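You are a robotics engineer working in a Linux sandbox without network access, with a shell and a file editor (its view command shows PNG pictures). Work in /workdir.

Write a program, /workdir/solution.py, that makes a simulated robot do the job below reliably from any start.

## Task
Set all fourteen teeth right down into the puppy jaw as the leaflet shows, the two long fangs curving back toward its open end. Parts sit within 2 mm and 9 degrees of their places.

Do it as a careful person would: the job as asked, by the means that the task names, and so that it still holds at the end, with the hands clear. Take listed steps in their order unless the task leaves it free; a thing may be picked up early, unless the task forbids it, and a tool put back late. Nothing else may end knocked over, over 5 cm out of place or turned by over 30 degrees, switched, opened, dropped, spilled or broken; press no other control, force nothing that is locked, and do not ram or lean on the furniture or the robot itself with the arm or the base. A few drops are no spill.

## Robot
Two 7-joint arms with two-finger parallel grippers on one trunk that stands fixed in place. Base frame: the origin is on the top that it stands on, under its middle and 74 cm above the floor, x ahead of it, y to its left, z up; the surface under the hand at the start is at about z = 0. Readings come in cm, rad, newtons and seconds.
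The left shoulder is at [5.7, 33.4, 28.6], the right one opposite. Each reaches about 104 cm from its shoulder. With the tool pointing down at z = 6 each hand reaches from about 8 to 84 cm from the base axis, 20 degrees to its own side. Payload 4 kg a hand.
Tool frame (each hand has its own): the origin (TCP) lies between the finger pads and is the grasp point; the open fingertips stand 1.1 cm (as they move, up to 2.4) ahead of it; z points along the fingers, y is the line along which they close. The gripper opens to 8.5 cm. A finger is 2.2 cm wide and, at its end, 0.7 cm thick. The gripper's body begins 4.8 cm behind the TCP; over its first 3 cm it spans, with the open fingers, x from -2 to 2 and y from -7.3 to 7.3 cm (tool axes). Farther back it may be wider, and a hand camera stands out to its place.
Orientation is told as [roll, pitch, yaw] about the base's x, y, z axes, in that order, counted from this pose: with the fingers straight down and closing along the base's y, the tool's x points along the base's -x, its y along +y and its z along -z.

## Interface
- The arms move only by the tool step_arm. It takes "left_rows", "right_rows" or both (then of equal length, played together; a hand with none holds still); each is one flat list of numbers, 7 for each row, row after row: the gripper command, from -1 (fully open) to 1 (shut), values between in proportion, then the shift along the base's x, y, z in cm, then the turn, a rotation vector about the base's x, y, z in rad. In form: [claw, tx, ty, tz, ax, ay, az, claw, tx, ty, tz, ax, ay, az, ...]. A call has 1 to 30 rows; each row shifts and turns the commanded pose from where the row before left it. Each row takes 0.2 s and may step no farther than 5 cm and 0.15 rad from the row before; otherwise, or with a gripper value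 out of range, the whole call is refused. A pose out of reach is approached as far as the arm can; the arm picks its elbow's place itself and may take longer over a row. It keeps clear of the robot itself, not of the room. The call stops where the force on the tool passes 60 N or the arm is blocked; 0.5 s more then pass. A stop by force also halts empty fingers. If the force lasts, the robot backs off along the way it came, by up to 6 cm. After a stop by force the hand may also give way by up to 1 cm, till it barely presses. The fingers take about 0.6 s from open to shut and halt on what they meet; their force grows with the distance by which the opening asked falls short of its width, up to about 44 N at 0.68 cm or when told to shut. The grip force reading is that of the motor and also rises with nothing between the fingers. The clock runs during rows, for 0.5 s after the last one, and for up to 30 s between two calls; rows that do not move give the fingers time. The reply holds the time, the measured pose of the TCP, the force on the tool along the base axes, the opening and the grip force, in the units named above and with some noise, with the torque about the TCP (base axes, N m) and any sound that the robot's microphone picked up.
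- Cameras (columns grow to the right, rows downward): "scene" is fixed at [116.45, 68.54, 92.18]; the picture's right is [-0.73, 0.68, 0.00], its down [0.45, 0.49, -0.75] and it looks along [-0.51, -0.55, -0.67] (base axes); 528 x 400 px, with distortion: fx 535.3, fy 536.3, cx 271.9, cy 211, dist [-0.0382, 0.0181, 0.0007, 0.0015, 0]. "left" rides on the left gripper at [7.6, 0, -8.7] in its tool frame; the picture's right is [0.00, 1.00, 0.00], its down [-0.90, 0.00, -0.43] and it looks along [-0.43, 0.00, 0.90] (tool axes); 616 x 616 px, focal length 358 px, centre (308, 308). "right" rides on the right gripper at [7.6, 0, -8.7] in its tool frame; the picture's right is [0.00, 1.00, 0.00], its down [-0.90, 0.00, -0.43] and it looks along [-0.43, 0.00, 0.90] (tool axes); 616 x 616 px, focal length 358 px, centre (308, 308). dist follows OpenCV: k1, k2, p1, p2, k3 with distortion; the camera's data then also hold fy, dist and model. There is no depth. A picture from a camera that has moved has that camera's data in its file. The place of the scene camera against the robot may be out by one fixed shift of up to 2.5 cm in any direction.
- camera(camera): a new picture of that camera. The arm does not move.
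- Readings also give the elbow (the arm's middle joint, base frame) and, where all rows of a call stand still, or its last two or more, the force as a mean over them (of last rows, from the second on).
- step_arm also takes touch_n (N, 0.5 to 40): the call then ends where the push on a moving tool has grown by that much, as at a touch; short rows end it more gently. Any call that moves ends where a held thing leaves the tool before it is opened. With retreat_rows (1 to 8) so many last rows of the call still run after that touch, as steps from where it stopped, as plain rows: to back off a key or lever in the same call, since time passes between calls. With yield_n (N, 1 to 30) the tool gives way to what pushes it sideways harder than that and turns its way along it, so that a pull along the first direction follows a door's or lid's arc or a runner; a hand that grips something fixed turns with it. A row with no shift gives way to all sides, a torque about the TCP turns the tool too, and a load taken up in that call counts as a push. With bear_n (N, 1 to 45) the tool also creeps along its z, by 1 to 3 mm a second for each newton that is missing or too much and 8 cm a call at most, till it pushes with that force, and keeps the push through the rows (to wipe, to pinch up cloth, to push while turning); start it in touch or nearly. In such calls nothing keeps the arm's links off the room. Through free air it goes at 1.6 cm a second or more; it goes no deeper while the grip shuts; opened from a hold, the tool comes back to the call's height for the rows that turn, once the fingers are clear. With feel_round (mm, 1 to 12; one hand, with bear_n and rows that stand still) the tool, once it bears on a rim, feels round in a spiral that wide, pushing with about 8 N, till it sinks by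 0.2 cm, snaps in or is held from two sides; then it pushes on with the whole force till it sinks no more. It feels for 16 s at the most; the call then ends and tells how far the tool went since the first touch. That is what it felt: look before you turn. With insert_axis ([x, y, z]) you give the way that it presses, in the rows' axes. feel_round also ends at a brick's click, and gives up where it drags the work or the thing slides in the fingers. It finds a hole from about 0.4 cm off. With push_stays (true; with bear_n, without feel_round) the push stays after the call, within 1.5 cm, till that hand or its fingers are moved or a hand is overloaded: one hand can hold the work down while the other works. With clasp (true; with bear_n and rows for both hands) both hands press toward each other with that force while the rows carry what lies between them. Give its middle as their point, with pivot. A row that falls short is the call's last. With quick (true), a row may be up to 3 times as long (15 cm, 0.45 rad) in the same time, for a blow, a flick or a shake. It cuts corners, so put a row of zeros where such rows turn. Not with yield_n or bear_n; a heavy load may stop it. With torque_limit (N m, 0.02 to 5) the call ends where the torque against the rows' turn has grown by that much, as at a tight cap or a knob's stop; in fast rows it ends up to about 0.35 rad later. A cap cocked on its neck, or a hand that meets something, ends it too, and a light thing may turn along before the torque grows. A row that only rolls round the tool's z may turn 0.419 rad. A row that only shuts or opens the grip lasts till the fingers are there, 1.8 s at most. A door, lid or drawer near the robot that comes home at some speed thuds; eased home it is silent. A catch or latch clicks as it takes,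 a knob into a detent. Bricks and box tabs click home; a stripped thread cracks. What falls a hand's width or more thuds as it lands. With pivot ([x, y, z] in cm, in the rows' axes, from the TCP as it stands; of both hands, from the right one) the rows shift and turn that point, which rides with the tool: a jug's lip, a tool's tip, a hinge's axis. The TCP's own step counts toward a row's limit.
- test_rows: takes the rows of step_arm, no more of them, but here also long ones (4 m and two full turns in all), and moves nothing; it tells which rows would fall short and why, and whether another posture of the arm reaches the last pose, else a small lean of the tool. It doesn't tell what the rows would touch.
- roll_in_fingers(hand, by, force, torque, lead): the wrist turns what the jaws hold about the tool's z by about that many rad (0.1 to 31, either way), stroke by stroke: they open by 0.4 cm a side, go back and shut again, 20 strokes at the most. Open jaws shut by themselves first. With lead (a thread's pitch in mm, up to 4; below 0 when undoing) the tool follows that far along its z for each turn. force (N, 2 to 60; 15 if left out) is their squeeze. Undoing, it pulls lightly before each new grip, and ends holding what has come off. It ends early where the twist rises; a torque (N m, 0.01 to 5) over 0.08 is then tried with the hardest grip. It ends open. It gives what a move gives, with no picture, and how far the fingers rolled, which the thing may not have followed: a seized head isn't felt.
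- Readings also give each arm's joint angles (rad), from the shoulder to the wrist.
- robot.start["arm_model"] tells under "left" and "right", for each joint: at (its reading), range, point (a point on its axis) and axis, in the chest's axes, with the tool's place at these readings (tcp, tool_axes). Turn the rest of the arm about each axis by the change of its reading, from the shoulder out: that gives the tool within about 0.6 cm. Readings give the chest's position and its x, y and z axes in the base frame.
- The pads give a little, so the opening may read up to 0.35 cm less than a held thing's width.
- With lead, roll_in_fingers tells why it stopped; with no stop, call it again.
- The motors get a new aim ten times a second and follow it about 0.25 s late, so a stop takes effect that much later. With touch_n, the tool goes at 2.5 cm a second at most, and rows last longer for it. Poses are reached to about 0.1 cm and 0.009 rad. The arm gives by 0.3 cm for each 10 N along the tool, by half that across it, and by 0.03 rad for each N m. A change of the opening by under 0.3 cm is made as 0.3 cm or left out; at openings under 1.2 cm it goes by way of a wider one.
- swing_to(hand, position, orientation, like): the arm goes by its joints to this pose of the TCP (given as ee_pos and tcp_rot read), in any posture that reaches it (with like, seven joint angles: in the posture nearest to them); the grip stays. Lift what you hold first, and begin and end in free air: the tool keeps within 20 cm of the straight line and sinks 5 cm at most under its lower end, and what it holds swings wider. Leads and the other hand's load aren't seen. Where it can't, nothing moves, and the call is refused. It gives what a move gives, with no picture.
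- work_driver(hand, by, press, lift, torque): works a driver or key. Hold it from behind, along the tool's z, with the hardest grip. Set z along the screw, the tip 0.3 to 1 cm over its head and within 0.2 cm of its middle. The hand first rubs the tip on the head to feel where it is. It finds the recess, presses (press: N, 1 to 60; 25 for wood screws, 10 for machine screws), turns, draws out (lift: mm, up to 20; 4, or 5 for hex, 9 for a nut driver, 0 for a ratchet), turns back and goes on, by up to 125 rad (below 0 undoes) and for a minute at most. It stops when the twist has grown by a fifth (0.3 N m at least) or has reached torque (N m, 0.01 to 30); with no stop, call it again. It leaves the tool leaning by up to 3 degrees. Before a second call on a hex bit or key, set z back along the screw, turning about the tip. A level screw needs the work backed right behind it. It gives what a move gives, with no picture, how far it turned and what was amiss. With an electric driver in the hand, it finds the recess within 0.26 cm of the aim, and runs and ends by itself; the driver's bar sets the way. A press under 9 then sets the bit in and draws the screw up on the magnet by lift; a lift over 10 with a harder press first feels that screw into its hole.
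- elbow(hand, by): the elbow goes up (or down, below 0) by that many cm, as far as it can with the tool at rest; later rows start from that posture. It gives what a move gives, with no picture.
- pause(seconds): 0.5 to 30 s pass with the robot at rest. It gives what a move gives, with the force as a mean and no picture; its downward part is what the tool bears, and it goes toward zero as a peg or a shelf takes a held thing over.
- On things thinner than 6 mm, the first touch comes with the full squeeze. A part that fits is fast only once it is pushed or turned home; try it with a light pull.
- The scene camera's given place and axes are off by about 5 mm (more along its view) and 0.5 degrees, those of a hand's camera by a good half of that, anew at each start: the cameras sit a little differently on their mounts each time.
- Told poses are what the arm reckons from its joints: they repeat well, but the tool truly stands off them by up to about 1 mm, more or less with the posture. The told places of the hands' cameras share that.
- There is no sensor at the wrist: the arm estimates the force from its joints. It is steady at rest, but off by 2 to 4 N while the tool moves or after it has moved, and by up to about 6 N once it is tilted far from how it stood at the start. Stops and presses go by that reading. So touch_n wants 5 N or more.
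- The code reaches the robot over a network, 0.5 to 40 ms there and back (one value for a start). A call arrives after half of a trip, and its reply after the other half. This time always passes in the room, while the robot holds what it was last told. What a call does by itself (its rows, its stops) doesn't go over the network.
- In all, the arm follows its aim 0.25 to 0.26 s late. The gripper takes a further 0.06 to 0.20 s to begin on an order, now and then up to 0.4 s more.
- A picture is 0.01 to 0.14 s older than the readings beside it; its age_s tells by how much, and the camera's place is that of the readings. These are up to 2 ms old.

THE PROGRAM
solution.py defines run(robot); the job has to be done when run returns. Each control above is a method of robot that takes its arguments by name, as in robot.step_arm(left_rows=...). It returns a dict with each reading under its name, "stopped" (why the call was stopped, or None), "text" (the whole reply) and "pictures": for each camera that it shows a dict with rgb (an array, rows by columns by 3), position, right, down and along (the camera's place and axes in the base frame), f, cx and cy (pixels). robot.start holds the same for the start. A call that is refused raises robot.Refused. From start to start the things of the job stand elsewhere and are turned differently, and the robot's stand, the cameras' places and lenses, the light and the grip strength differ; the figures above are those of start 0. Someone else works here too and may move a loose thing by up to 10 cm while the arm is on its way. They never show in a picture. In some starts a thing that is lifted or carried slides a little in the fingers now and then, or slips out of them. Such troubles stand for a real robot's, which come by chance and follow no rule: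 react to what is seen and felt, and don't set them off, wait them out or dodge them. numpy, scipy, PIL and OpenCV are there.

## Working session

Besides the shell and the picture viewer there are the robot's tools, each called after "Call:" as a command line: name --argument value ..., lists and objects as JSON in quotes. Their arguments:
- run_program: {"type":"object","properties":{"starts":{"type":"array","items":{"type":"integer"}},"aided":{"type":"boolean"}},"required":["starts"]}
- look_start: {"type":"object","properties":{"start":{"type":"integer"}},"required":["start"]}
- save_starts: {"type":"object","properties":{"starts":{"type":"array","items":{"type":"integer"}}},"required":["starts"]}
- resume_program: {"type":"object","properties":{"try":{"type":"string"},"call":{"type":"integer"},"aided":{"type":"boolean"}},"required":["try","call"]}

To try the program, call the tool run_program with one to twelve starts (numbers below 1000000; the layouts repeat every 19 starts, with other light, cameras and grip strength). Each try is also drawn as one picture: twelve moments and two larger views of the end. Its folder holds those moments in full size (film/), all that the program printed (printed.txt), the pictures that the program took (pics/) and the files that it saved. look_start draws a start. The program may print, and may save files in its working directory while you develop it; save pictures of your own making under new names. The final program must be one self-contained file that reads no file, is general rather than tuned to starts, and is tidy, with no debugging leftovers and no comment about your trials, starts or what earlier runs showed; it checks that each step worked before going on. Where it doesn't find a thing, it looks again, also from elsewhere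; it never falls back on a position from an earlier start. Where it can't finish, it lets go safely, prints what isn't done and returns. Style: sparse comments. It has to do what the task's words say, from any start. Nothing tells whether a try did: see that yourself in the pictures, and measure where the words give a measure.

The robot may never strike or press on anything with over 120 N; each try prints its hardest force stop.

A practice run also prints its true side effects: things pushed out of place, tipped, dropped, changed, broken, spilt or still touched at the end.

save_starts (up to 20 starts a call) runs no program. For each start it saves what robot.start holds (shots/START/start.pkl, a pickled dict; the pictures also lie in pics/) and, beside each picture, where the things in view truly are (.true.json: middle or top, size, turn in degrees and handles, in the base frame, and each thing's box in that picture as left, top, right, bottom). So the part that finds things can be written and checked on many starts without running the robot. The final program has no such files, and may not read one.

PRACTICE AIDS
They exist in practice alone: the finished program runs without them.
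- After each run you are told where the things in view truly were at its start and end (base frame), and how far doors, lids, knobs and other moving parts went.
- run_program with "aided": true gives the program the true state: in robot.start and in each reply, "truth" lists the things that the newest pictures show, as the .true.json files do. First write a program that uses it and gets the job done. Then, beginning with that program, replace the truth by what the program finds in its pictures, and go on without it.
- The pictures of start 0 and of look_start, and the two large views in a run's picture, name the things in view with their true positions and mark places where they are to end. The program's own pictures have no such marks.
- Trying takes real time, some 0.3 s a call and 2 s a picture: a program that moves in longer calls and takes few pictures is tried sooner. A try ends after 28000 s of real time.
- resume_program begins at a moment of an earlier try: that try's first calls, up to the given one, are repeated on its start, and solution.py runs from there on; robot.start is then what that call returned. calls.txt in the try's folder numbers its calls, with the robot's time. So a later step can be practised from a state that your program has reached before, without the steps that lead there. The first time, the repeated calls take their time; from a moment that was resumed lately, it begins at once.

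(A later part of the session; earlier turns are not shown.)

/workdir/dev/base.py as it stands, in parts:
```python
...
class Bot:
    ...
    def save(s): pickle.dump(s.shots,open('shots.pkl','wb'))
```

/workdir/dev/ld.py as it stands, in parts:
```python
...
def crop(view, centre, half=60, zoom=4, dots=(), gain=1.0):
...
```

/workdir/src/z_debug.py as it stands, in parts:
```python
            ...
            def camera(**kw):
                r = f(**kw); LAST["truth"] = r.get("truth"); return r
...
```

```bash
cd /workdir && sed -n 1,600p solution.py
```

```text
"""Set the fourteen teeth into the puppy jaw, in the order of the leaflet.

Lengths are in cm, poses are 4 x 4 matrices in the base frame.
"""
from dataclasses import dataclass
from functools import cached_property
from itertools import islice, product

import cv2
import numpy as np
from scipy.optimize import least_squares
from scipy.spatial.distance import cdist
from scipy.spatial.transform import Rotation

# ---------------------------------------------------------------- geometry

X, Y, Z = np.eye(3)


def frame(at=(0, 0, 0), turn=(0, 0, 0)):
    pose = np.eye(4)
    pose[:3, :3] = cv2.Rodrigues(np.array(turn, float))[0]
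    pose[:3, 3] = at
    return pose


def level(x, y, z, yaw):
    return frame((x, y, z), (0, 0, yaw))


def inverse(pose):
    result = np.eye(4)
    result[:3, :3] = pose[:3, :3].T
    result[:3, 3] = -pose[:3, 3] @ pose[:3, :3]
    return result


def apply(pose, points):
    return np.asarray(points, float) @ pose[:3, :3].T + pose[:3, 3]


def shifted(pose, by):
    return frame(by) @ pose


def turn_between(a, b):
    return Rotation.from_matrix(b[:3, :3] @ a[:3, :3].T).as_rotvec()


def heading(pose):
    return np.arctan2(pose[1, 0], pose[0, 0])


def wrap(angle):
    return (angle + np.pi) % (2 * np.pi) - np.pi


def norm(v):
    return float(np.linalg.norm(v))


def gap(a, b):
    """Level distance between two poses."""
    return norm(a[:2, 3] - b[:2, 3])


def ramp(value, low, high):
    return np.clip((value - low) / (high - low), 0, 1)


# ---------------------------------------------------------------- the parts
# A tooth's origin is the tip of its root, z up, y toward the jaw's open end.

HALF_TURNS = [level(0, 0, 0, 0), level(0, 0, 0, np.pi)]


def section(z, half_x, half_y, power=2.0, y=0.0):
    angle = np.arange(24) * np.pi / 12
    c, s = np.cos(angle), np.sin(angle)
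    return np.c_[half_x * np.sign(c) * abs(c) ** (2 / power),
                 y + half_y * np.sign(s) * abs(s) ** (2 / power), np.full(24, z)]


def rectangle(z, half_x, half_y):
    return np.array([[i * half_x, j * half_y, z] for i, j in ((1, 1), (-1, 1), (-1, -1), (1, -1))])


def cheek_crown(half_x, half_y, top, cusp_x, cusp_y, cusps):
    body = [section(z, half_x - less, half_y - less * 1.05, 3.6)
            for z, less in ((1.6, 0.064), (2.02, 0), (2.45, 0.017), (2.81, 0.145))]
    return [np.vstack(body)] + [
        np.vstack([section(2.81 + (top - 2.81) * t, cusp_x * s, cusp_y * s, y=y)
                   for t, s in ((0, 1), (0.5, 0.66), (1, 0.08))]) for y in cusps]


def incisor_crown():
    return [np.vstack([section(*s, 3.4) for s in (
        (1.6, 0.632, 0.575), (2.16, 0.695, 0.625), (2.93, 0.71, 0.51), (3.8, 0.57, 0.125))])]


def fang_crown():
    rings = [section(z, half_x, half_y, 2.8, y) for z, y, half_x, half_y in (
        (2.02, 0, 0.925, 1.1), (3.0, 0, 0.94, 1.06), (3.96, 0, 0.87, 0.98),
        (4.93, 0.21, 0.68, 0.735), (5.89, 0.54, 0.45, 0.53), (6.84, 1.26, 0.05, 0.1))]
    return [np.vstack(pair) for pair in zip(rings, rings[1:])]


@dataclass(eq=False)
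class Kind:
    name: str
    root: tuple        # half width, half length, height
    crown: list        # convex pieces
    colour: tuple      # of the root: hue and its spread in degrees, least saturation
    close_along: int   # the axis that the fingers close along at the jaw
    two_way: bool      # the same after half a turn

    @cached_property
    def parts(self):
        a, b, height = self.root
        root = np.vstack([rectangle(0, a - 0.14, b - 0.14), rectangle(0.22, a, b), rectangle(height, a, b)])
        return [root] + self.crown

    @cached_property
    def points(self):
        return np.vstack(self.parts)

    @cached_property
    def top(self):
        return self.points[:, 2].max()

    @property
    def depth(self):
        return self.root[2]

    @property
    def flips(self):
        return HALF_TURNS[:1 + self.two_way]

    def width(self, axis):
        """What the fingers read on the crown's foot."""
        return np.ptp(self.points[self.points[:, 2] < self.depth + 1.3, axis]) - 0.05


LARGE = Kind("large cheek tooth", (0.6, 1.6, 1.6),
             cheek_crown(0.87, 1.955, 4.42, 0.685, 0.776, (-0.85, 0.85)), (282, 34, 0.2), 0, True)
MEDIUM = Kind("medium cheek tooth", (0.5, 1.12, 1.6),
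              cheek_crown(0.76, 1.452, 4.12, 0.628, 0.72, (0,)), (120, 40, 0.22), 0, True)
SMALL = Kind("small cheek tooth", (0.45, 0.755, 1.6),
             cheek_crown(0.69, 1.05, 3.7, 0.553, 0.783, (0,)), (42, 22, 0.52), 0, True)
INCISOR = Kind("incisor", (0.495, 0.4, 1.6), incisor_crown(), (225, 32, 0.33), 1, True)
FANG = Kind("fang", (0.66, 0.8, 2.02), fang_crown(), (7, 11, 0.53), 0, False)
KINDS = (LARGE, MEDIUM, SMALL, INCISOR, FANG)

GUM_TOP = 4.4
RIM = 0.18
PLATE = (10.0, 12.5)
PLATE_TOP = 1.4
TONGUE_HEIGHT = 1.4
TRAY = (10.0, 12.0)
TRAY_TOP = 1.6
TRAY_FLOOR = 0.7
LEAFLET_TOP = 28.0


@dataclass(eq=False)
class Socket:
    kind: Kind
    x: float
    y: float

    @property
    def mouth(self):
        return np.array([self.x, self.y, 0.0])

    @property
    def border(self):
        return section(0, *np.add(self.kind.root[:2], RIM + 0.07), 8) + self.mouth

    @property
    def seat(self):
        return frame((self.x, self.y, -self.kind.depth))


# The jaw's origin is in the plane of the gum's top, y toward its open end.
SOCKETS = [Socket(kind, side * x, y) for kind, x, y in (
    (LARGE, 6.8, 6.8), (MEDIUM, 6.1, 1.9), (SMALL, 5.5, -2.1), (INCISOR, 3.9, -9.2),
    (INCISOR, 2.34, -9.75), (INCISOR, 0.78, -10.0), (FANG, 5.6, -6.7)) for side in (-1, 1)]
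HALF_GUM = np.array([(2.5, -11.1), (5.65, -10.2), (7.4, -6.85), (7.0, -2.5), (8.75, 9.3), (8.2, 10.2),
                     (6.3, 10.2), (5.65, 9.4), (4.1, -2.3), (3.85, -6.85), (2.0, -8.35)])
GUM = np.vstack([HALF_GUM, HALF_GUM[::-1] * (-1, 1)])


@dataclass(eq=False)
class Tooth:
    kind: Kind
    pose: np.ndarray
    sunk: bool = True   # its root stands in a hole

    @property
    def points(self):
        return apply(self.pose, self.kind.points)

    @property
    def middle(self):
        return apply(self.pose, (0, 0, self.kind.top / 2))

    @property
    def root(self):
        return apply(self.pose, (0, 0, self.kind.depth / 2))

    @property
    def upright(self):
        return self.pose[2, 2] > 0.9


def beyond(pose, half, points):
    """How far the points lie outside a level rectangle."""
    return (abs(apply(inverse(pose), points)[..., :2]) - half).max(-1)


# ---------------------------------------------------------------- the hand

DOWN = frame(turn=(0, np.pi, 0))
OPEN = 8.5
EMPTY = 0.2   # fingers that shut farther hold nothing
BULGES = np.array([(x, side * y, z) for x, y, z in ((10.3, 2.6, -7), (0, 7.3, -4.8), (0, 3, 2))
                   for side in (-1, 1)])   # camera, palm and fingertips


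def tip_ahead(opening):
    """How far the fingertips stand ahead of the TCP."""
    return np.sqrt(5.5 ** 2 - (opening / 2 - 0.7) ** 2) - 3.1


def hand_boxes(opening, wider=0.0):
    """Camera, wrist, palm, fingers and knuckles in the tool frame, as (low corner, high corner)."""
    tip, inner = tip_ahead(opening), opening / 2
    boxes = [((2, -2.6, -14), (10.3, 2.6, -7.0)), ((-4.5, -5, -35), (4.5, 5, -9)),
             ((-2.2, -7.3, -12), (2.2, 7.3, -4.8))]
    for half, near, far, back, front in ((1.1, 0, 0.7, 4.8, 0), (0.8, 0.7, 1.6, 4.8, 0.7),
                                         (1.9, 0.1, 3.2, 8.0, 4.2)):
        near, far = inner + near, inner + far + wider
        boxes += [((-half, near, tip - back), (half, far, tip - front)),
                  ((-half, -far, tip - back), (half, -near, tip - front))]
    return np.array(boxes)


def hand_points(opening, wider=0.0):
    """Points along the edges of the hand."""
    shares = [s for s in product(np.linspace(0, 1, 6), repeat=3) if sum(v in (0, 1) for v in s) >= 2]
    return np.vstack([low + (high - low) * shares for low, high in hand_boxes(opening, wider)])


def clearance(tool, boxes, points):
    """The least distance from the hand to the points."""
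    if not len(points):
        return np.inf
    local = apply(inverse(tool), points)[:, None]
    outside = np.maximum(boxes[:, 0] - local, local - boxes[:, 1])
    return float((np.linalg.norm(np.maximum(outside, 0), axis=-1) + np.minimum(outside.max(-1), 0)).min())


# ---------------------------------------------------------------- pictures


class Camera:
    """Keeps a camera's error on its mount, and evens out its colour cast by the table top."""

    TABLE = np.array([1.09, 1.0, 0.84])

    def __init__(self):
        self.mount = np.eye(4)
        self.tints = []

    def view(self, picture, tool=None, opening=OPEN):
        pixels = picture["rgb"][::4, ::4, :3].reshape(-1, 3) + 1.0
        plain = pixels[pixels[:, 0] < 1.35 * pixels[:, 1]]
        bright = np.median(plain[plain[:, 1] >= np.percentile(plain[:, 1], 62)], axis=0)
        self.tints.append(bright / bright[1])
        gains = self.TABLE / np.median(self.tints[:9], axis=0)
        return View(picture, gains, self.mount, tool, opening)


class View:
    """A picture with its camera; tool and opening are given for a hand's camera."""

    def __init__(self, picture, gains, mount, tool, opening):
        self.rgb = np.ascontiguousarray(picture["rgb"][..., :3] * gains, np.float32)
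        axes = np.stack([picture["right"], picture["down"], picture["along"]], axis=1)
        self.told = frame(picture["position"], Rotation.from_matrix(axes).as_rotvec())
        self.pose = self.told @ mount
        self.focal = np.array([picture["f"], picture.get("fy", picture["f"])])
        self.centre = np.array([picture["cx"], picture["cy"]]) - 0.5
        self.dist = picture.get("dist")
        self.tool, self.opening = tool, opening
        self.size = np.array(self.rgb.shape[1::-1])
        self.root_maps = {}

    @property
    def eye(self):
        return self.pose[:3, 3]

    def project(self, points):
        local = (points - self.eye) @ self.pose[:3, :3]
        xy = local[..., :2] / np.maximum(local[..., 2:], 0.5)
        if self.dist is not None:
            r2 = np.minimum((xy ** 2).sum(-1, keepdims=True), 1.0)
            xy = xy * (1 + self.dist[0] * r2 + self.dist[1] * r2 ** 2)
        return self.centre + self.focal * xy

    def on_level(self, pixel, z):
        ray = self.pose[:3, :3] @ np.append((pixel - self.centre) / self.focal, 1)
        return self.eye + ray * (z - self.eye[2]) / min(ray[2], -1e-3)

    def shows(self, points, margin=3):
        """Which points are in the picture and not behind the camera's own hand."""
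        pixels = self.project(points)
        shown = ((pixels > margin) & (pixels < self.size - 1 - margin)).all(-1)
        if self.tool is not None:
            back = inverse(self.tool)
            eye = apply(back, self.eye)
            rays = apply(back, points) - eye
            rays[abs(rays) < 1e-6] = 1e-6
            for low, high in hand_boxes(self.opening)[2:] + np.array([[-0.1, 0, -0.1], [0.1, 0, 0.1]]):
                a, b = (low - eye) / rays, (high - eye) / rays
                enter, leave = np.minimum(a, b).max(-1), np.maximum(a, b).min(-1)
                shown &= (enter > leave) | (enter > 1)
        return shown

    @cached_property
    def gradients(self):
        smooth = cv2.GaussianBlur(np.sqrt(self.rgb + 8), (0, 0), 0.8)
        return np.gradient(smooth, axis=1), np.gradient(smooth, axis=0)

    @cached_property
    def hsv(self):
        return cv2.cvtColor(cv2.GaussianBlur(self.rgb, (0, 0), 0.8), cv2.COLOR_RGB2HSV)

    @cached_property
    def ivory(self):
        smooth = cv2.GaussianBlur(self.rgb, (0, 0), 0.8) + 4
        red, green, blue = np.moveaxis(smooth, -1, 0)
        return (ramp(red / blue, 0.9, 1.0) * ramp(red / green, 1.4, 1.25)
                * ramp(self.hsv[..., 1], 0.55, 0.42) * ramp(green, 40, 80))

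    @cached_property
    def pink(self):
        red, green, blue = np.moveaxis(self.rgb, -1, 0)
        return ramp(red - green - 1.5 * np.maximum(green - blue, 0), 8, 60) * ramp(red, 70, 130)

    @cached_property
    def slate(self):
        red, green, blue = np.moveaxis(cv2.GaussianBlur(self.rgb, (0, 0), 1.0) + 4, -1, 0)
        return (ramp(blue / red, 0.86, 0.98) * ramp(blue / red, 1.9, 1.6) * ramp(green / red, 1.55, 1.35)
                * ramp(green, 200, 165))

    def root_colour(self, kind):
        if kind not in self.root_maps:
            hue, saturation, value = np.moveaxis(self.hsv, -1, 0)
            middle, spread, vivid = kind.colour
            off = abs((hue - middle + 180) % 360 - 180)
            self.root_maps[kind] = (ramp(off, spread, 0.55 * spread) * ramp(saturation, vivid, vivid + 0.13)
                                    * ramp(value, 15, 35))
        return self.root_maps[kind]


def sample(image, pixels, how=cv2.INTER_LINEAR):
    pixels = np.asarray(pixels, np.float32)
    return cv2.remap(image, pixels[..., 0], pixels[..., 1], how, borderMode=cv2.BORDER_REPLICATE)


def peak_offset(before, at, after):
    return 0.5 * (before - after) / np.minimum(before - 2 * at + after, -1e-6)


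def paint(view, kind, pose, mask, corner=(0, 0), parts=slice(None)):
    for part in kind.parts[parts]:
        pixels = np.clip(view.project(apply(pose, part)) - corner, -2000, 2000)
        cv2.fillConvexPoly(mask, cv2.convexHull(np.round(pixels * 16).astype(np.int32)), 1, shift=4)
    return mask


def covered_by(view, teeth):
    mask = np.zeros(view.rgb.shape[:2], np.uint8)
    for tooth in teeth:
        paint(view, tooth.kind, tooth.pose, mask, parts=slice(int(tooth.sunk), None))
    return cv2.dilate(mask, np.ones((5, 5), np.uint8))


# ---------------------------------------------------------------- fitting poses

STANDING_PLAY = (0.5, 0.5, 0.03, 0.01, 0.01, 0.02)
FALLEN_PLAY = (0.3, 0.3, 0.3, 0.2, 0.2, 0.2)


@dataclass
class Marks:
    """Points of a thing, each seen on a line through a pixel."""
    view: View
    points: np.ndarray
    pixels: np.ndarray
    normals: np.ndarray
    spread: float

    def misses(self, pose):
        return ((self.view.project(apply(pose, self.points)) - self.pixels) * self.normals).sum(-1)


def solve_pose(prior, play, about, marks, start=None):
    """The pose that fits the marks; play is its spread about prior, in the axes of about."""
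    play = np.array(play, float)
    local = inverse(about) @ prior

    def pose_at(x):
        return about @ frame(x[:3] * play[:3], x[3:] * play[3:]) @ local

    def misses(x):
        pose = pose_at(x)
        return np.concatenate([m.misses(pose) for m in marks])

    x = np.zeros(6)
    if start is not None:
        step = inverse(about) @ start @ inverse(local)
        x = np.r_[step[:3, 3], turn_between(np.eye(4), step)] / play
    spread = np.concatenate([np.full(len(m.points), m.spread) for m in marks])
    for tolerance in (3.0, 1.5, 0.8, 0.6, 0.6):
        miss = misses(x)
        slope = np.stack([(misses(x + d) - miss) / 1e-3 for d in np.eye(6) * 1e-3], axis=1)
        weighted = slope.T / (spread ** 2 * (1 + (miss / tolerance) ** 2))
        x = x - np.linalg.solve(weighted @ slope + np.eye(6), weighted @ miss + x)
    return pose_at(x)


def outline(view, tooth, covered=None, spacing=1.5):
    """The tooth's visible outline: its points, pixels, outward normals, and which are of the root."""
    kind = tooth.kind
    from_above = apply(inverse(tooth.pose), view.eye)[2] > kind.depth
    hulls = []
    for index in range(int(tooth.sunk), len(kind.parts)):
        pixels = view.project(apply(tooth.pose, kind.parts[index]))
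        order = cv2.convexHull(pixels.astype(np.float32), returnPoints=False)[:, 0]
        corners = pixels[order]
        sides = np.roll(corners, -1, axis=0) - corners
        lengths = np.maximum(np.linalg.norm(sides, axis=1), 1e-6)
        normals = sides[:, ::-1] * (1, -1) / lengths[:, None]
        hulls.append((index, kind.parts[index][order], corners, normals, lengths))
    rows = []
    for index, points, corners, normals, lengths in hulls:
        along = np.r_[0, np.cumsum(lengths)]
        at = np.arange(0.5, min(along[-1], 900), spacing)
        side = np.searchsorted(along, at) - 1
        part = ((at - along[side]) / lengths[side])[:, None]
        points = points[side] * (1 - part) + np.roll(points, -1, axis=0)[side] * part
        pixels = view.project(apply(tooth.pose, points))
        keep = np.ones(len(at), bool)
        for other, _, other_corners, other_normals, _ in hulls:
            in_front = other == 0 if from_above else index == 0
            if other != index and not in_front:
                outside = (pixels @ other_normals.T - (other_corners * other_normals).sum(1)).max(1)
                keep &= outside > (-0.1 if index and other else 0.8)
        rows.append(np.c_[points, pixels, normals[side], np.full(len(at), index == 0)][keep])
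    rows = np.vstack(rows)
    keep = view.shows(apply(tooth.pose, rows[:, :3]), margin=8)
    if covered is not None and len(rows):
        keep &= sample(covered, rows[None, :, 3:5], cv2.INTER_NEAREST)[0] == 0
    rows = rows[keep]
    return rows[:, :3], rows[:, 3:5], rows[:, 5:7], rows[:, 7] > 0


def edge_strength(view, pixels, normals):
    across, down = (sample(g, pixels) for g in view.gradients)
    return np.linalg.norm(across * normals[:, None, :1] + down * normals[:, None, 1:], axis=-1)


def colour_inside(view, kind, pixels, normals, of_root):
    inside = pixels - 2.2 * normals[:, None]
    return np.where(of_root[:, None], sample(view.root_colour(kind), inside), sample(view.ivory, inside))


def edge_merit(view, kind, pixels, normals, of_root):
    edge = edge_strength(view, pixels, normals)
    return edge / (edge + 0.3) * (0.3 + 0.7 * colour_inside(view, kind, pixels, normals, of_root))


def outline_marks(view, tooth, reach, covered=None):
    """Marks on the edges within reach pixels of the outline, and the outline's length."""
    points, pixels, normals, of_root = outline(view, tooth, covered)
    if not len(points):
        return Marks(view, points, pixels, normals, 1.0), 0
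    steps = np.arange(-reach - 1.5, reach + 1.51, 0.25)
    line = pixels[:, None] + steps[:, None] * normals[:, None]
    profile = sample(view.rgb, line, cv2.INTER_CUBIC)
    edge = np.linalg.norm(profile[:, 6:] - profile[:, :-6], axis=-1)
    steps, line = steps[3:-3], line[:, 3:-3]
    peaks = (edge[:, 1:-1] >= edge[:, :-2]) & (edge[:, 1:-1] > edge[:, 2:]) & (edge[:, 1:-1] > 10)
    merit = (np.sqrt(edge) * np.exp(-0.5 * (steps / reach) ** 2)
             * (0.3 + colour_inside(view, tooth.kind, line, normals, of_root)))[:, 1:-1] * peaks
    row, best = np.arange(len(points)), merit.argmax(1) + 1
    offset = steps[best] + 0.25 * peak_offset(*(edge[row, best + i] for i in (-1, 0, 1)))
    found = peaks.any(1)
    return Marks(view, points[found], (pixels + offset[:, None] * normals)[found], normals[found], 1.0), len(row)


def agreement(view, tooth, covered=None):
    """The share of the outline that lies on an edge; None where too little of it shows."""
    marks, length = outline_marks(view, tooth, 2, covered)
    return (abs(marks.misses(tooth.pose)) < 0.9).sum() / length if length >= 15 else None


def slid_to_fit(view, tooth, radius):
    """The tooth, slid on its level by up to radius pixels to where its outline fits best."""
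    _, pixels, normals, of_root = outline(view, tooth, spacing=3)
    if len(pixels) < 8:
        return tooth
    steps = np.linspace(-radius, radius, 2 * int(np.ceil(radius / 1.5)) + 1)
    shifts = np.array(list(product(steps, steps)))
    merit = edge_merit(view, tooth.kind, pixels[:, None] + shifts, normals, of_root).mean(0)
    middle = tooth.middle
    there = view.on_level(view.project(middle) + shifts[merit.argmax()], middle[2])
    return Tooth(tooth.kind, shifted(tooth.pose, there - middle), tooth.sunk)


def fit_tooth(views, tooth, play, about=None, prior=None, reaches=(3, 2, 1.5)):
    prior = tooth.pose if prior is None else prior
    about = frame(tooth.middle) if about is None else about
    for reach in reaches:
        marks = [outline_marks(view, tooth, reach)[0] for view in views]
        tooth = Tooth(tooth.kind, solve_pose(prior, play, about, marks, tooth.pose), tooth.sunk)
    return tooth


def fit_held(view, tooth, along, down, tips, play):
    """Try the tooth at these shifts along the pads and downward, tipped by these angles, and fit the best."""
    closing = view.tool[:3, 1]
    about = level(*apply(view.tool, (0, 0, 1.8)), np.arctan2(closing[1], closing[0]) - np.pi / 2)
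    slides = np.array(list(product(along, (-0.07, 0, 0.07), np.negative(down))))
    shifts = slides @ about[:3, :3].T
    guesses = []
    for degrees in tips:
        tipped = about @ frame(turn=Y * np.radians(degrees)) @ inverse(about) @ tooth.pose
        points, _, normals, of_root = outline(view, Tooth(tooth.kind, tipped, False), spacing=3)
        if len(points) >= 8:
            pixels = view.project(apply(tipped, points)[:, None] + shifts)
            merit = np.average(edge_merit(view, tooth.kind, pixels, normals, of_root), axis=0, weights=1 + of_root)
            merit -= 0.03 * np.linalg.norm(slides, axis=1) + 0.002 * abs(degrees)
            guesses.append((merit.max(), shifted(tipped, shifts[merit.argmax()])))
    fits = [fit_tooth([view], Tooth(tooth.kind, pose, False), (play[0], 0.1, play[1], 0.02, play[2], 0.012),
                      about, tooth.pose, reaches=(2, 1.5))
            for _, pose in sorted(guesses, key=lambda guess: -guess[0])[:3]]
    return max(fits, key=lambda fit: agreement(view, fit) or 0, default=tooth)


def find_held(view, tooth, trust):
    """A held tooth sits as it was taken or has slid down; it counts as askew if that fits better by trust."""
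    def share(fit):
        return agreement(view, fit) or 0

    best = fit_held(view, tooth, np.linspace(-0.2, 0.2, 9), (0,), (0,), (0.1, 0.05, 0.01))
    sight = apply(view.tool, (0, 0, 1.8)) - view.eye
    if norm(sight[:2]) > 0.3 * norm(sight):   # from straight above a slide does not show
        slid = fit_held(view, tooth, (0,), np.arange(0.3, 2.05, 0.1), (-3, 0, 3), (0.04, 1.0, 0.03))
        if tooth.pose[2, 3] - slid.pose[2, 3] > 0.4 and share(slid) > share(best):
            best = slid
    askew = fit_held(view, best, np.linspace(-0.6, 0.6, 21), (0,), range(-10, 11, 2), (0.3, 0.05, 0.1))
    return askew if share(askew) > share(best) + trust else best


def likeness(views, tooth):
    """What speaks for a loose tooth: the colours of its root and crown, and edges along its outline."""
    total = 0.0
    for view in views:
        pixels = view.project(tooth.points)
        low = np.clip(pixels.min(0) - 1, 0, view.size - 2).astype(int)
        high = np.clip(pixels.max(0) + 2, low + 1, view.size).astype(int)
        window = np.s_[low[1]:high[1], low[0]:high[0]]
        root, crown = (paint(view, tooth.kind, tooth.pose, np.zeros((high - low)[::-1], np.uint8), low, parts) > 0
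                       for parts in (slice(1), slice(1, None)))
        if apply(inverse(tooth.pose), view.eye)[2] > tooth.kind.depth:
            root &= ~crown
        colour = ((2 * view.root_colour(tooth.kind)[window] - 1)[root].sum()
                  + (view.ivory[window] - 1)[crown & ~root].sum())
        _, pixels, normals, _ = outline(view, tooth, spacing=3)
        edge = edge_strength(view, pixels[:, None], normals) if len(pixels) else np.zeros(0)
        scale = view.focal[0] / norm(tooth.middle - view.eye)
        total += colour / scale ** 2 + 1.5 * (edge / (edge + 0.25) - 0.45).sum() / scale
    return total / len(views)


def root_blobs(view, kind, covered):
    """The middles of the patches of a root's colour, with their areas."""
    mask = ((view.root_colour(kind) > 0.5) & (covered == 0)).astype(np.uint8)
    mask = cv2.morphologyEx(mask, cv2.MORPH_OPEN, np.ones((4, 4), np.uint8))
    _, _, stats, middles = cv2.connectedComponentsWithStats(mask)
    return [(middle, s[4]) for middle, s in zip(middles[1:], stats[1:]) if s[4] < 3000]


def best_fits(views, guesses, count):
    fits = sorted(guesses, key=lambda guess: -likeness(views, guess))[:count]
    for reaches in ((6, 4), (3, 2, 1.5)):
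        fits = [fit_tooth(views, tooth, FALLEN_PLAY, reaches=reaches) for tooth in fits]
```

View /workdir/runs/025_start815523/film/05_181s.png

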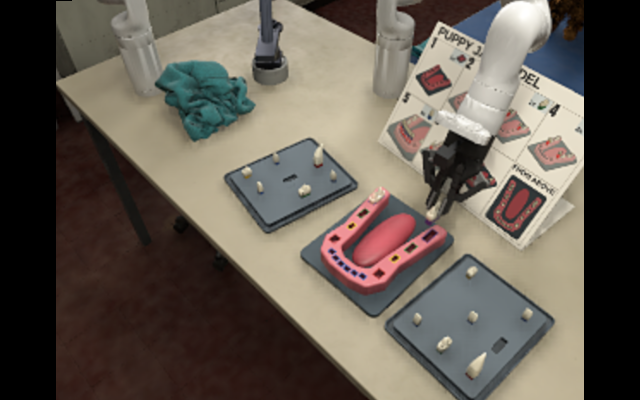

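```bash
cd /workdir && awk '$2>100 && $2<135' runs/025_start815523/calls.txt | tr '\n' ';'; echo; cat runs/025_start815523/pics/092_left.json; echo; cat > solution.py <<'E'
import numpy as np

def run(robot):
    for name in ("left", "scene"):
        r = robot.camera(camera=name)
        for t in r.get("truth", []):
            if "large" in str(t) or "jaw" in str(t):
                print(name, t)
    s = robot.start
    print({k: s[k] for k in s if k.startswith("left_")})
E
```

```text
49 100.9 s step_arm;50 103.6 s step_arm;51 103.7 s camera;52 105.0 s step_arm;53 107.2 s step_arm;54 107.9 s step_arm;55 108.7 s step_arm;56 111.2 s step_arm;57 112.6 s step_arm;58 114.3 s step_arm;59 115.5 s step_arm;60 116.8 s step_arm;61 118.0 s step_arm;62 118.0 s camera;63 118.2 s test_rows;64 120.9 s step_arm;65 121.0 s camera;66 123.7 s step_arm;67 124.4 s step_arm;68 125.2 s step_arm;69 127.1 s step_arm;70 128.3 s step_arm;71 129.4 s step_arm;72 132.2 s step_arm;73 132.3 s camera;74 133.6 s step_arm;
{"position": [62.66, 37.7, 24.38], "right": [-0.6971, -0.717, 0.0023], "down": [-0.717, 0.6971, -0.005], "along": [0.0019, -0.005, -1.0], "f": 357.8, "cx": 308.0, "cy": 308.0, "age_s": 0.026}
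```

Call:
resume_program --try "025_start815523" --call 77 --aided true

```text
start 815523: the program ran to its end; ended at 138 s after 2 calls; force stops 0; side effects: jaw right large6 is still touched; picture: runs/026_start815523/film.png
truly, at the start (base frame, cm): puppy jaw middle [60.7, 27.1, 2.2], turned 46.0 degrees; incisor tooth middle [37.8, 5.1, 2.6], turned 35.0 degrees; incisor tooth middle [43.2, 18.1, 2.6], turned 35.0 degrees; incisor tooth middle [47.0, 2.4, 2.6], turned 35.0 degrees; canine tooth middle [38.2, 14.8, 4.1], turned 35.0 degrees; small cheek tooth middle [42.1, -1.1, 2.6], turned 35.0 degrees; medium cheek tooth middle [47.5, 12.0, 2.8], turned 35.0 degrees; large cheek tooth middle [42.7, 8.5, 2.9], turned 35.0 degrees; incisor tooth middle [77.7, 32.8, 2.6], turned 42.0 degrees; incisor tooth middle [77.1, 42.4, 2.6], turned 42.0 degrees; incisor tooth middle [76.6, 52.0, 2.6], turned 42.0 degrees; canine tooth middle [86.5, 41.0, 4.1], turned 42.0 degrees; small cheek tooth middle [67.7, 44.0, 2.6], turned 42.0 degrees; medium cheek tooth middle [82.2, 36.8, 2.8], turned 42.0 degrees; large cheek tooth middle [81.6, 46.4, 2.9], turned 42.0 degrees; puppy jaw parts tray middle [42.7, 8.5, 0.8], turned 35.0 degrees
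truly, at the end (base frame, cm): puppy jaw middle [60.7, 27.1, 2.2], turned 46.0 degrees; incisor tooth middle [37.8, 5.1, 2.6], turned 35.0 degrees; incisor tooth middle [43.2, 18.1, 2.6], turned 35.0 degrees; incisor tooth middle [47.0, 2.4, 2.6], turned 35.0 degrees; canine tooth middle [38.2, 14.8, 4.1], turned 35.0 degrees; small cheek tooth middle [42.1, -1.1, 2.6], turned 35.0 degrees; medium cheek tooth middle [47.5, 12.0, 2.8], turned 35.0 degrees; large cheek tooth middle [51.0, 27.1, 5.0], turned 46.0 degrees; incisor tooth middle [77.7, 32.8, 2.6], turned 42.0 degrees; incisor tooth middle [77.1, 42.4, 2.6], turned 42.0 degrees; incisor tooth middle [76.6, 52.0, 2.6], turned 42.0 degrees; canine tooth middle [86.5, 41.0, 4.1], turned 42.0 degrees; small cheek tooth middle [67.7, 43.9, 2.6], turned 42.0 degrees; medium cheek tooth middle [82.2, 36.8, 2.8], turned 42.0 degrees; large cheek tooth middle [60.5, 36.8, 7.0], turned 48.0 degrees; puppy jaw parts tray middle [77.1, 42.4, 0.8], turned 42.0 degrees
left {'name': 'puppy jaw', 'centre': [60.7, 27.1, 2.2], 'size': [20.0, 25.0, 4.4], 'yaw': 46.0, 'tilt': 0, 'foot_top_z': [0.0, 4.4]}
left {'name': 'large cheek tooth', 'centre': [51.0, 27.1, 5.0], 'size': [1.7, 3.9, 4.4], 'yaw': 46.0, 'tilt': 0, 'foot_top_z': [2.8, 7.2]}
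left {'name': 'large cheek tooth', 'centre': [60.5, 36.8, 7.0], 'size': [1.7, 3.9, 4.4], 'yaw': 48.0, 'tilt': 1, 'foot_top_z': [4.7, 9.2]}
left {'name': 'puppy jaw parts tray', 'centre': [77.1, 42.4, 0.8], 'size': [20.0, 24.0, 1.6], 'yaw': 42.0, 'tilt': 0, 'foot_top_z': [0.0, 1.6]}
scene {'name': 'puppy jaw', 'centre': [60.7, 27.1, 2.2], 'size': [20.0, 25.0, 4.4], 'yaw': 46.0, 'tilt': 0, 'foot_top_z': [0.0, 4.4]}
scene {'name': 'large cheek tooth', 'centre': [51.0, 27.1, 5.0], 'size': [1.7, 3.9, 4.4], 'yaw': 46.0, 'tilt': 0, 'foot_top_z': [2.8, 7.2]}
scene {'name': 'large cheek tooth', 'centre': [60.5, 36.8, 7.0], 'size': [1.7, 3.9, 4.4], 'yaw': 48.0, 'tilt': 1, 'foot_top_z': [4.7, 9.2]}
scene {'name': 'puppy jaw parts tray', 'centre': [77.1, 42.4, 0.8], 'size': [20.0, 24.0, 1.6], 'yaw': 42.0, 'tilt': 0, 'foot_top_z': [0.0, 1.6]}
{'left_ee_pos': [59.65, 37.44, 9.31], 'left_tcp_rot': [-0.003, 0.457, 2.396], 'left_wrist_force': [0.5, -0.1, -0.8], 'left_wrist_torque': [0.09, -0.21, 0.42], 'left_gripper_width': 1.67, 'left_grip_force': 21.9, 'left_joint angles': [-0.304, 0.667, 0.003, 1.803, -0.785, 0.574, 1.702], 'left_elbow': [30.7, 41.31, 61.69]}
```

```bash
cd /workdir && cp solution.py dev/probe_truth.py && cp dev/final_1.py solution.py && md5sum solution.py && python3 - <<'E'
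from PIL import Image, ImageDraw
r='runs/025_start815523/pics/'
im=Image.new('RGB',(1600,800))
for i,n in enumerate(['083','092']):
    a=Image.open(r+n+'_left.png').convert('RGB').crop((208,260,408,460)).resize((800,800),Image.BICUBIC)
    im.paste(a,(i*800,0))
im.save('dev/long_815523_b.png')
E
cat runs/025_start815523/pics/083_left.json; ls src dev | head -120
```

```text
6a36e6f93570608298535e2ea4e3b1ea  solution.py
{"position": [83.12, 44.88, 24.22], "right": [-0.7394, -0.6733, 0.0059], "down": [-0.6733, 0.7394, -0.0037], "along": [-0.0018, -0.0067, -1.0], "f": 357.8, "cx": 308.0, "cy": 308.0, "age_s": 0.03}dev:
base.py
c1.py
cal0.pkl
cal1.pkl
case_014_start0_261.pkl
case_014_start0_42.pkl
case_014_start11_188.pkl
case_014_start11_401.pkl
case_014_start11_50.pkl
e1.py
e2.py
e3.py
e4.py
e5.py
e6.py
e7.py
ed.py
ev.sh
ev2.sh
ex1.py
ex2.py
f1.py
f2.py
fake.py
final.py
final_1.py
fitshape.py
fs2.py
h1.py
h2.py
h3.py
h4.py
h5.py
h6.py
j1.py
k1.py
ld.py
lg.sh
long_815523.png
long_815523_b.png
mv.py
ok.py
p1.py
p3.py
p4.py
p5.py
p6.py
p7.py
p8.py
probe_truth.py
r1.py
r2.py
r3.py
s1.py
shapes.pkl
t1.out
t1.py
t2.py
tab.py
view.py

src:
a_shapes.py
b_vision.py
c_arm.py
d_bench.py
e_plan.py
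f_job.py
z_debug.py
```

View /workdir/dev/long_815523_b.png

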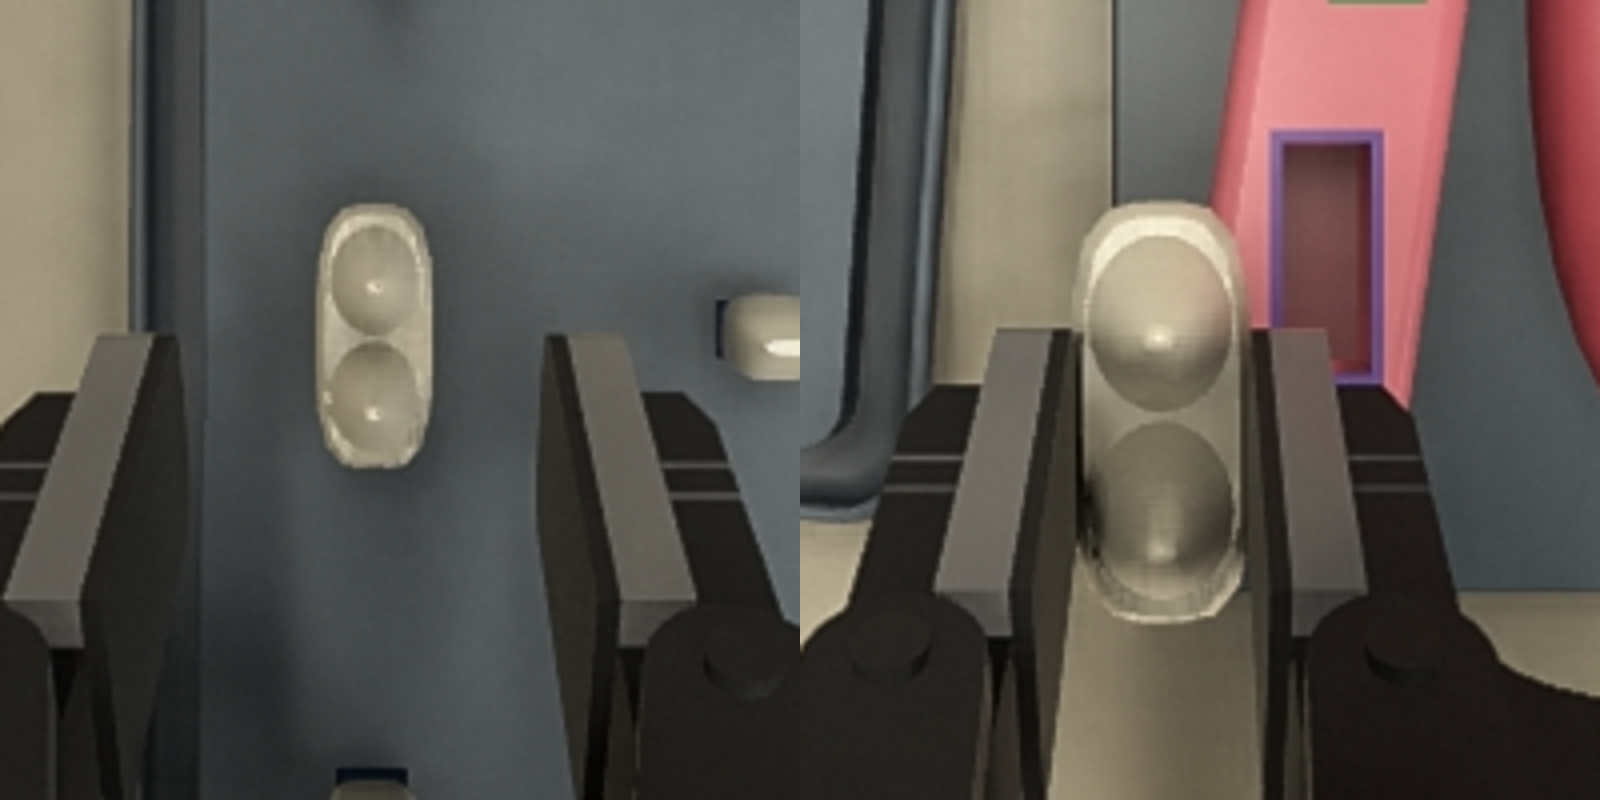

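```bash
cd /workdir && cat mk.sh && cat src/z_debug.py && cat dev/ev2.sh && cat dev/final.py && sed -n 722,795p solution.py && sed -n 850,1000p solution.py
```

```text
#!/bin/bash
cd /workdir; cat src/[a-y]_*.py src/z_debug.py > solution.py; python3 -c "import solution"


np.set_printoptions(precision=2, suppress=True, linewidth=200, legacy="1.25")
LOG = []
TRACE = []
def DBG(*a):
    if a[0] is not None:
        LOG.append(" ".join(f"{x:.2f}" if isinstance(x, (float, np.floating)) else str(x) for x in a))
LAST = {}
INJECT = 0
def MISS():
    LAST["n"] = LAST.get("n", 0) + 1
    return INJECT * np.array([np.cos(LAST["n"] * 2.4), np.sin(LAST["n"] * 2.4), 0])
RECORDS = []
VIEWS = []
def RECORD(job, plan, knocked):
    b = job.bench
    RECORDS.append(dict(view=len(VIEWS), knocked=knocked, held=plan.arm.load.pose.copy(), jaw=b.jaw.copy(), socket=SOCKETS.index(plan.socket), goal=plan.goal,
        filled=[(SOCKETS.index(s), f) for s, f in b.filled.items()], arm=plan.arm.name))
def TRUTH(tooth):
    ts = [t for t in LAST.get("truth") or [] if "tooth" in t["name"]]
    if ts:
        p = tooth.kind.points; c = apply(tooth.pose, (p.max(0) + p.min(0)) / 2)
        t = min(ts, key=lambda t: norm(np.array(t.get("centre", t.get("middle"))) - c))
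        LOG.append(f"     truth-est {np.array(t.get('centre', t.get('middle'))) - c}")
DROPS = 0
SHOVES = 0
def SHOVE(job, plan):
    b = job.bench
    rng = LAST.setdefault("rng", np.random.default_rng(int(abs(job.bench.jaw[0, 3]) * 1e4)))
    if plan.socket and rng.random() < SHOVES and LAST.get("shoves", 0) < 2:
        LAST["shoves"] = LAST.get("shoves", 0) + 1
        what = b.jaw if rng.random() < 0.6 else min(b.trays, key=lambda t: gap(t, plan.tooth.pose))
        a, r = rng.uniform(0, 6.3), rng.uniform(1, 10)
        new = shifted(what @ level(0, 0, 0, rng.uniform(-0.35, 0.35)), (r * np.cos(a), r * np.sin(a), 0))
        DBG("SHOVED", "jaw" if what is b.jaw else "tray", r, np.degrees(heading(new) - heading(what)))
        if what is not b.jaw:
            for t in b.loose:
                if beyond(what, TRAY, t.middle) < 0:
                    t.pose = new @ inverse(what) @ t.pose
        what[:] = new
def DROP(job, plan):
    LAST["picks"] = LAST.get("picks", 0) + bool(plan.socket)
    rng = LAST.setdefault("rng", np.random.default_rng(int(abs(job.bench.jaw[0, 3]) * 1e4)))
    if plan.socket and rng.random() < DROPS and LAST.get("drops", 0) < 3:
        LAST["drops"] = LAST.get("drops", 0) + 1
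        arm = plan.arm
        a, b = at_height(arm.pose, 13), job.hover(plan)
        t = rng.uniform(0, 1.1)
        arm.move(a)
        mid = join(arm.state(a) + (arm.state(b) - arm.state(a)) * t)
        rows = arm.rows([mid])
        rows[-2:] = [[0.3] + r[1:] for r in rows[-2:]]
        arm.play(rows + [[0.3, 0, 0, 0, 0, 0, 0]] * 3); arm.grip(0)
        DBG("DROPPED", plan.tooth.kind.name, arm.pose[:3, 3])
        raise Trouble("dropped for a test")
_run = run
def run(robot):
    import pickle, traceback
    views, truths = VIEWS, []
    class Spy:
        def __getattr__(self, name):
            f = getattr(robot, name)
            if name != "camera":
                return f
            def camera(**kw):
                r = f(**kw); LAST["truth"] = r.get("truth"); return r
            return camera
    cv = Camera.view
    import time
    T0 = time.process_time()
    def view(self, picture, tool=None, opening=OPEN):
        v = cv(self, picture, tool, opening)
        views.append(dict(picture=picture, gains=self.TABLE / np.median(self.tints[:9], axis=0), mount=self.mount, tool=tool, opening=opening))
        truths.append(LAST.get('truth'))
        LOG.append(f"[view {len(views) - 1}]")
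        return v
    Camera.view = view
    play = Arm.play
    def logged(self, rows, **options):
        r = play(self, rows, **options)
        TRACE.append(f"{len(LOG)} t={self.readings['t']:.1f} {self.name} n={len(rows)} {options or ''} {split(self.pose)} F={self.reading('wrist_force')} w={self.opening:.2f} q={self.reading('joint angles')} {r or ''}")
        if r and not options or 'sound' in self.readings['text'].lower() or 'heard' in self.readings['text'].lower():
            LOG.append('!! ' + str(r) + ' | ' + ' '.join(l for l in self.readings['text'].splitlines() if 'sound' in l.lower() or 'heard' in l.lower()))
        return r
    Arm.play = logged
    try:
        _run(Spy())
    except Exception:
        LOG.append(traceback.format_exc()); print(traceback.format_exc()[-600:])
    finally:
        Camera.view = cv
        LOG.append(f"cpu {time.process_time() - T0:.0f} s, {len(views)} views")
        Arm.play = play
        open('trace.txt', 'w').write('\n'.join(TRACE) + '\n')
        open("log.txt", "w").write("\n".join(LOG).replace("]\n  ", "]  ") + "\n")
        pickle.dump(views, open("views.pkl", "wb")); pickle.dump(truths, open("truths.pkl", "wb")); pickle.dump(RECORDS, open("records.pkl", "wb"))
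#!/bin/bash
/workdir/dev/ev.sh "$1" 3000 | awk '/would fall short/{k=substr($0,index($0,"(row")+8,40); if(k==p){next}; p=k} {print}' | cut -c1-170
import glob, re
text=''.join(open(f).read() for f in sorted(glob.glob('/workdir/src/[a-y]_*.py')))
text=text.replace('''                except Trouble as trouble:
                    DBG("TROUBLE putting back", trouble)
''','''                except Trouble as trouble:
                    self.last_trouble = trouble
''')
lines=[l for l in text.splitlines() if not re.match(r'\s*(DBG|TRUTH|DROP|SHOVE|RECORD)\(',l)]
text='\n'.join(lines).replace(' + MISS()','').replace('Refused as e:','Refused:').rstrip()+'\n'
open('/workdir/solution.py','w').write(text)


def outline_jaw(view, near, radius):
    """The jaw's pose from the shape of its gum, to a few millimetres."""
    pose, merit = match_plan([view], "pink", GUM_TOP, gum_stencil, near, radius, 0.3,
                             np.radians(np.arange(0, 360, 5)))
    pose, merit = match_plan([view], "pink", GUM_TOP, gum_stencil, pose[:2, 3], 1, 0.12,
                             heading(pose) + np.radians(np.arange(-4, 4.1, 0.8)))
    return pose if merit > 0.3 else None


def rims_shown(view, jaw, sockets, covered):
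    shown = []
    for socket in sockets:
        border = apply(jaw, socket.border)
        hidden = sample(covered, view.project(border)[None], cv2.INTER_NEAREST).any()
        if view.shows(border, margin=8).all() and not hidden:
            shown.append(socket)
    return shown


def ivory_over(view, jaw, socket):
    """How much of a socket's mouth is hidden by a crown."""
    mouth = apply(jaw, section(0.3, *np.multiply(socket.kind.root[:2], 0.6)) + socket.mouth)
    return float(sample(view.ivory, view.project(mouth)[None]).mean())


def rim_marks(view, jaw, sockets, reach):
    """Marks on the middles of the open sockets, found by the two edges of their rims."""
    cell, found = 0.02, []
    for socket in sockets:
        half = np.array(socket.kind.root[:2]) + 0.017
        local = plan_grid(*(half + RIM + 0.12), cell)
        steps = int(reach / cell)
        grid = plan_grid(*(local[-1, -1] + (steps + 0.5) * cell), cell)
        points = apply(jaw, np.dstack([grid, np.zeros(grid.shape[:2])]) + socket.mouth)
        patch = cv2.GaussianBlur(sample(view.rgb, view.project(points), cv2.INTER_CUBIC), (0, 0), 1)
        merit = 0
        for axis in (0, 1):
            edge = np.sqrt(np.linalg.norm(np.gradient(patch, axis=1 - axis), axis=2))
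            lines = sum(np.exp(-0.5 * ((abs(local[..., axis]) - half[axis] - out) / 0.03) ** 2)
                        * (abs(local[..., 1 - axis]) < half[1 - axis] + out) for out in (0, RIM))
            merit = merit + cv2.matchTemplate(edge, (lines / lines.sum()).astype(np.float32), cv2.TM_CCORR)
        i, j = np.unravel_index(merit.argmax(), merit.shape)
        if min(i, j) > 0 and max(i, j) < 2 * steps and merit[i, j] > 3.0:
            shift = np.array([j + peak_offset(*merit[i, j - 1:j + 2]) - steps,
                              i + peak_offset(*merit[i - 1:i + 2, j]) - steps, 0]) * cell
            found.append(np.r_[socket.mouth, view.project(apply(jaw, socket.mouth + shift))])
    found = np.repeat(np.reshape(found, (-1, 5)), 2, axis=0)
    return Marks(view, found[:, :3], found[:, 3:], np.tile(np.eye(2), (len(found) // 2, 1)), 0.15)


def fit_mount(marks, jaw):
    """The camera's error on its mount and the jaw's pose, from rims seen from several sides."""
    def unpack(x):
        return (frame(x[:3] * 0.3, x[3:6] * 0.005),
                level(*(jaw[:2, 3] + x[6:8] * 3), GUM_TOP + x[8] * 0.04, heading(jaw) + x[9] * 0.3))

    def misses(x):
        mount, pose = unpack(x)
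        for m, sway in zip(marks, x[10:].reshape(-1, 6)):
            m.view.pose = shifted(m.view.told @ mount @ frame(turn=sway[3:] * 4e-4), sway[:3] * 0.02)
        return np.concatenate([m.misses(pose) / m.spread for m in marks] + [x])

    fit = least_squares(misses, np.zeros(10 + 6 * len(marks)), loss="soft_l1", f_scale=2.0, max_nfev=40)
    seen = misses(fit.x)[:-len(fit.x)]
    sound = np.mean(abs(seen) < 3) > 0.8 and abs(fit.x).max() < 15
    return unpack(fit.x) if sound else None


# ---------------------------------------------------------------- teeth on a tray


def crown_blobs(view, tray):
CAMERA_ALONG = np.array([-0.432, 0, 0.902])


class Trouble(Exception):
    """A step did not work."""


def split(pose):
    """A tool pose as x, y, z, its lean about x and y, and its yaw."""
    axis = np.cross(-Z, pose[:3, 2])
    lean = axis * np.arctan2(norm(axis), -pose[2, 2]) / max(norm(axis), 1e-9)
    return np.r_[pose[:3, 3], lean[:2], heading(frame(turn=-lean) @ pose @ DOWN)]


def join(state):
    return frame(state[:3], (state[3], state[4], 0)) @ frame(turn=(0, 0, state[5])) @ DOWN


def at_height(pose, z):
    return shifted(pose, Z * (z - pose[2, 3]))


class Arm:
    HIGH = LEAFLET_TOP + 7

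    def __init__(self, robot, readings, name):
        self.robot, self.readings, self.name = robot, readings, name
        self.camera = Camera()
        self.camera.view(robot.start["pictures"][name])
        self.calibrated = False
        self.parked = False
        self.asked = OPEN
        self.load = None   # the held tooth, in the tool's frame
        model = robot.start["arm_model"][name]
        points = np.array(model["point"]) + robot.start["chest position"]
        self.shoulder = np.r_[points[0, :2], points[1, 2]]
        self.hand_length = norm(np.subtract(model["tcp"], model["point"][5]))
        self.upper, self.fore = norm(points[3] - points[1]), norm(points[5] - points[3])
        self.roll_sign = np.sign(model["axis"][6][2])
        self.free_yaw = split(self.pose)[5] - self.roll - self.bearing(self.pose)
        self.first_posture = self.reading("joint angles")

    def reading(self, what):
        return np.array(self.readings[f"{self.name}_{what}"], float)

    @property
    def pose(self):
        turn = Rotation.from_euler("xyz", self.reading("tcp_rot")).as_rotvec()
        return frame(self.reading("ee_pos"), turn) @ DOWN

    @property
    def opening(self):
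        return float(self.reading("gripper_width"))

    @property
    def roll(self):
        return self.roll_sign * self.reading("joint angles")[6]

    @property
    def twisted(self):
        """Whether the shoulder or the forearm has wound itself up toward its end."""
        return abs(self.reading("joint angles")[:5:2]).max() > 2.2

    def wrist(self, pose):
        return apply(pose, (0, 0, -self.hand_length)) - self.shoulder

    def bearing(self, pose):
        wrist = self.wrist(pose)
        return np.arctan2(wrist[1], wrist[0])

    def wind(self, pose):
        """About how far the last joint stands from its middle at this pose."""
        return wrap(split(pose)[5] - self.free_yaw - self.bearing(pose))

    def too_far(self, pose):
        return norm(self.wrist(pose)) > self.upper + self.fore - 1.2

    def reaches(self, pose):
        return not self.too_far(pose) and norm(self.wrist(pose)[:2]) > 26 and abs(self.wind(pose)) < 2.75

    def strain(self, pose):
        return 0.3 * self.wind(pose) ** 2 + max(norm(self.wrist(pose)) - 62, 0) / 5

    def state(self, pose, roll=0.0):
        state = split(pose)
        middle = self.free_yaw + self.bearing(pose) + roll
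        state[5] = middle + wrap(state[5] - middle)
        return state

    def rows(self, goals, pace=4.5, rows_a_leg=None):
        claw = 1 - 2 * self.asked / OPEN
        rows, state = [], self.state(self.pose, self.roll)
        for goal in goals:
            change = self.state(goal) - state
            count = max(norm(change[:3]) / pace, (norm(change[3:5]) + abs(change[5])) / 0.14, 0.01)
            count = rows_a_leg or int(np.ceil(count))
            shares = np.ones(count) if rows_a_leg or pace < 1 else np.r_[0.4, np.ones(count), 0.3]
            for share in shares / shares.sum():
                before, state = state, state + change * share
                rows.append([claw, *(state - before)[:3], *turn_between(join(before), join(state))])
        return rows

    def play(self, rows, **options):
        for first in range(0, len(rows), 30):
            flat = [float(value) for row in rows[first:first + 30] for value in row]
            self.readings.update(self.robot.step_arm(**{f"{self.name}_rows": flat}, **options))
            if self.readings["stopped"]:
                return self.readings["stopped"]
        return None

    def can_follow(self, goals):
        rows = self.rows(goals, rows_a_leg=min(3, 30 // len(goals)))
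        try:
            reply = self.robot.test_rows(**{f"{self.name}_rows": [float(v) for row in rows for v in row]})
        except self.robot.Refused:
            return False
        return "short" not in reply["text"]

    def move(self, *goals, pace=4.5, **options):
        stopped = self.play(self.rows(goals, pace), **options)
        if stopped or norm(self.pose[:3, 3] - goals[-1][:3, 3]) > 0.8:
            raise Trouble(f"the {self.name} arm did not get there: {stopped or 'out of reach'}")

    def nudge(self, shift, turn=(0, 0, 0), count=1, **options):
        return self.play([[1 - 2 * self.asked / OPEN, *np.r_[shift, turn] / count]] * count, **options)

    def settle(self, goal):
        """Average out the joints' scatter."""
        for share in (1 / 2, 1 / 3):
            self.nudge((goal - self.pose)[:3, 3] * share, turn_between(self.pose, goal) * share)

    def sink(self, depth, force, pace):
        """Straight down until the push has grown by force; tells whether it did."""
        return bool(self.nudge(-Z * depth, count=max(1, int(np.ceil(depth / pace))), touch_n=force))

    def bear(self, force):
        self.nudge(np.zeros(3), count=6, bear_n=force, insert_axis=[0, 0, -1])

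    def grip(self, opening):
        self.asked = opening
        self.play([[1 - 2 * opening / OPEN, 0, 0, 0, 0, 0, 0]] * 2)

    def lift_elbow(self):
        """The elbow drifts sideways, which brings it down toward the leaflet."""
        wrist = self.wrist(self.pose)
        span = norm(wrist)
        bend = np.arccos(min((self.upper ** 2 + span ** 2 - self.fore ** 2) / (2 * self.upper * span), 1))
        sag = self.shoulder[2] + self.upper * np.sin(np.arcsin(wrist[2] / span) + bend) - self.reading("elbow")[2]
        if sag > 4:
            self.readings.update(self.robot.elbow(hand=self.name, by=float(sag - 1)))
```

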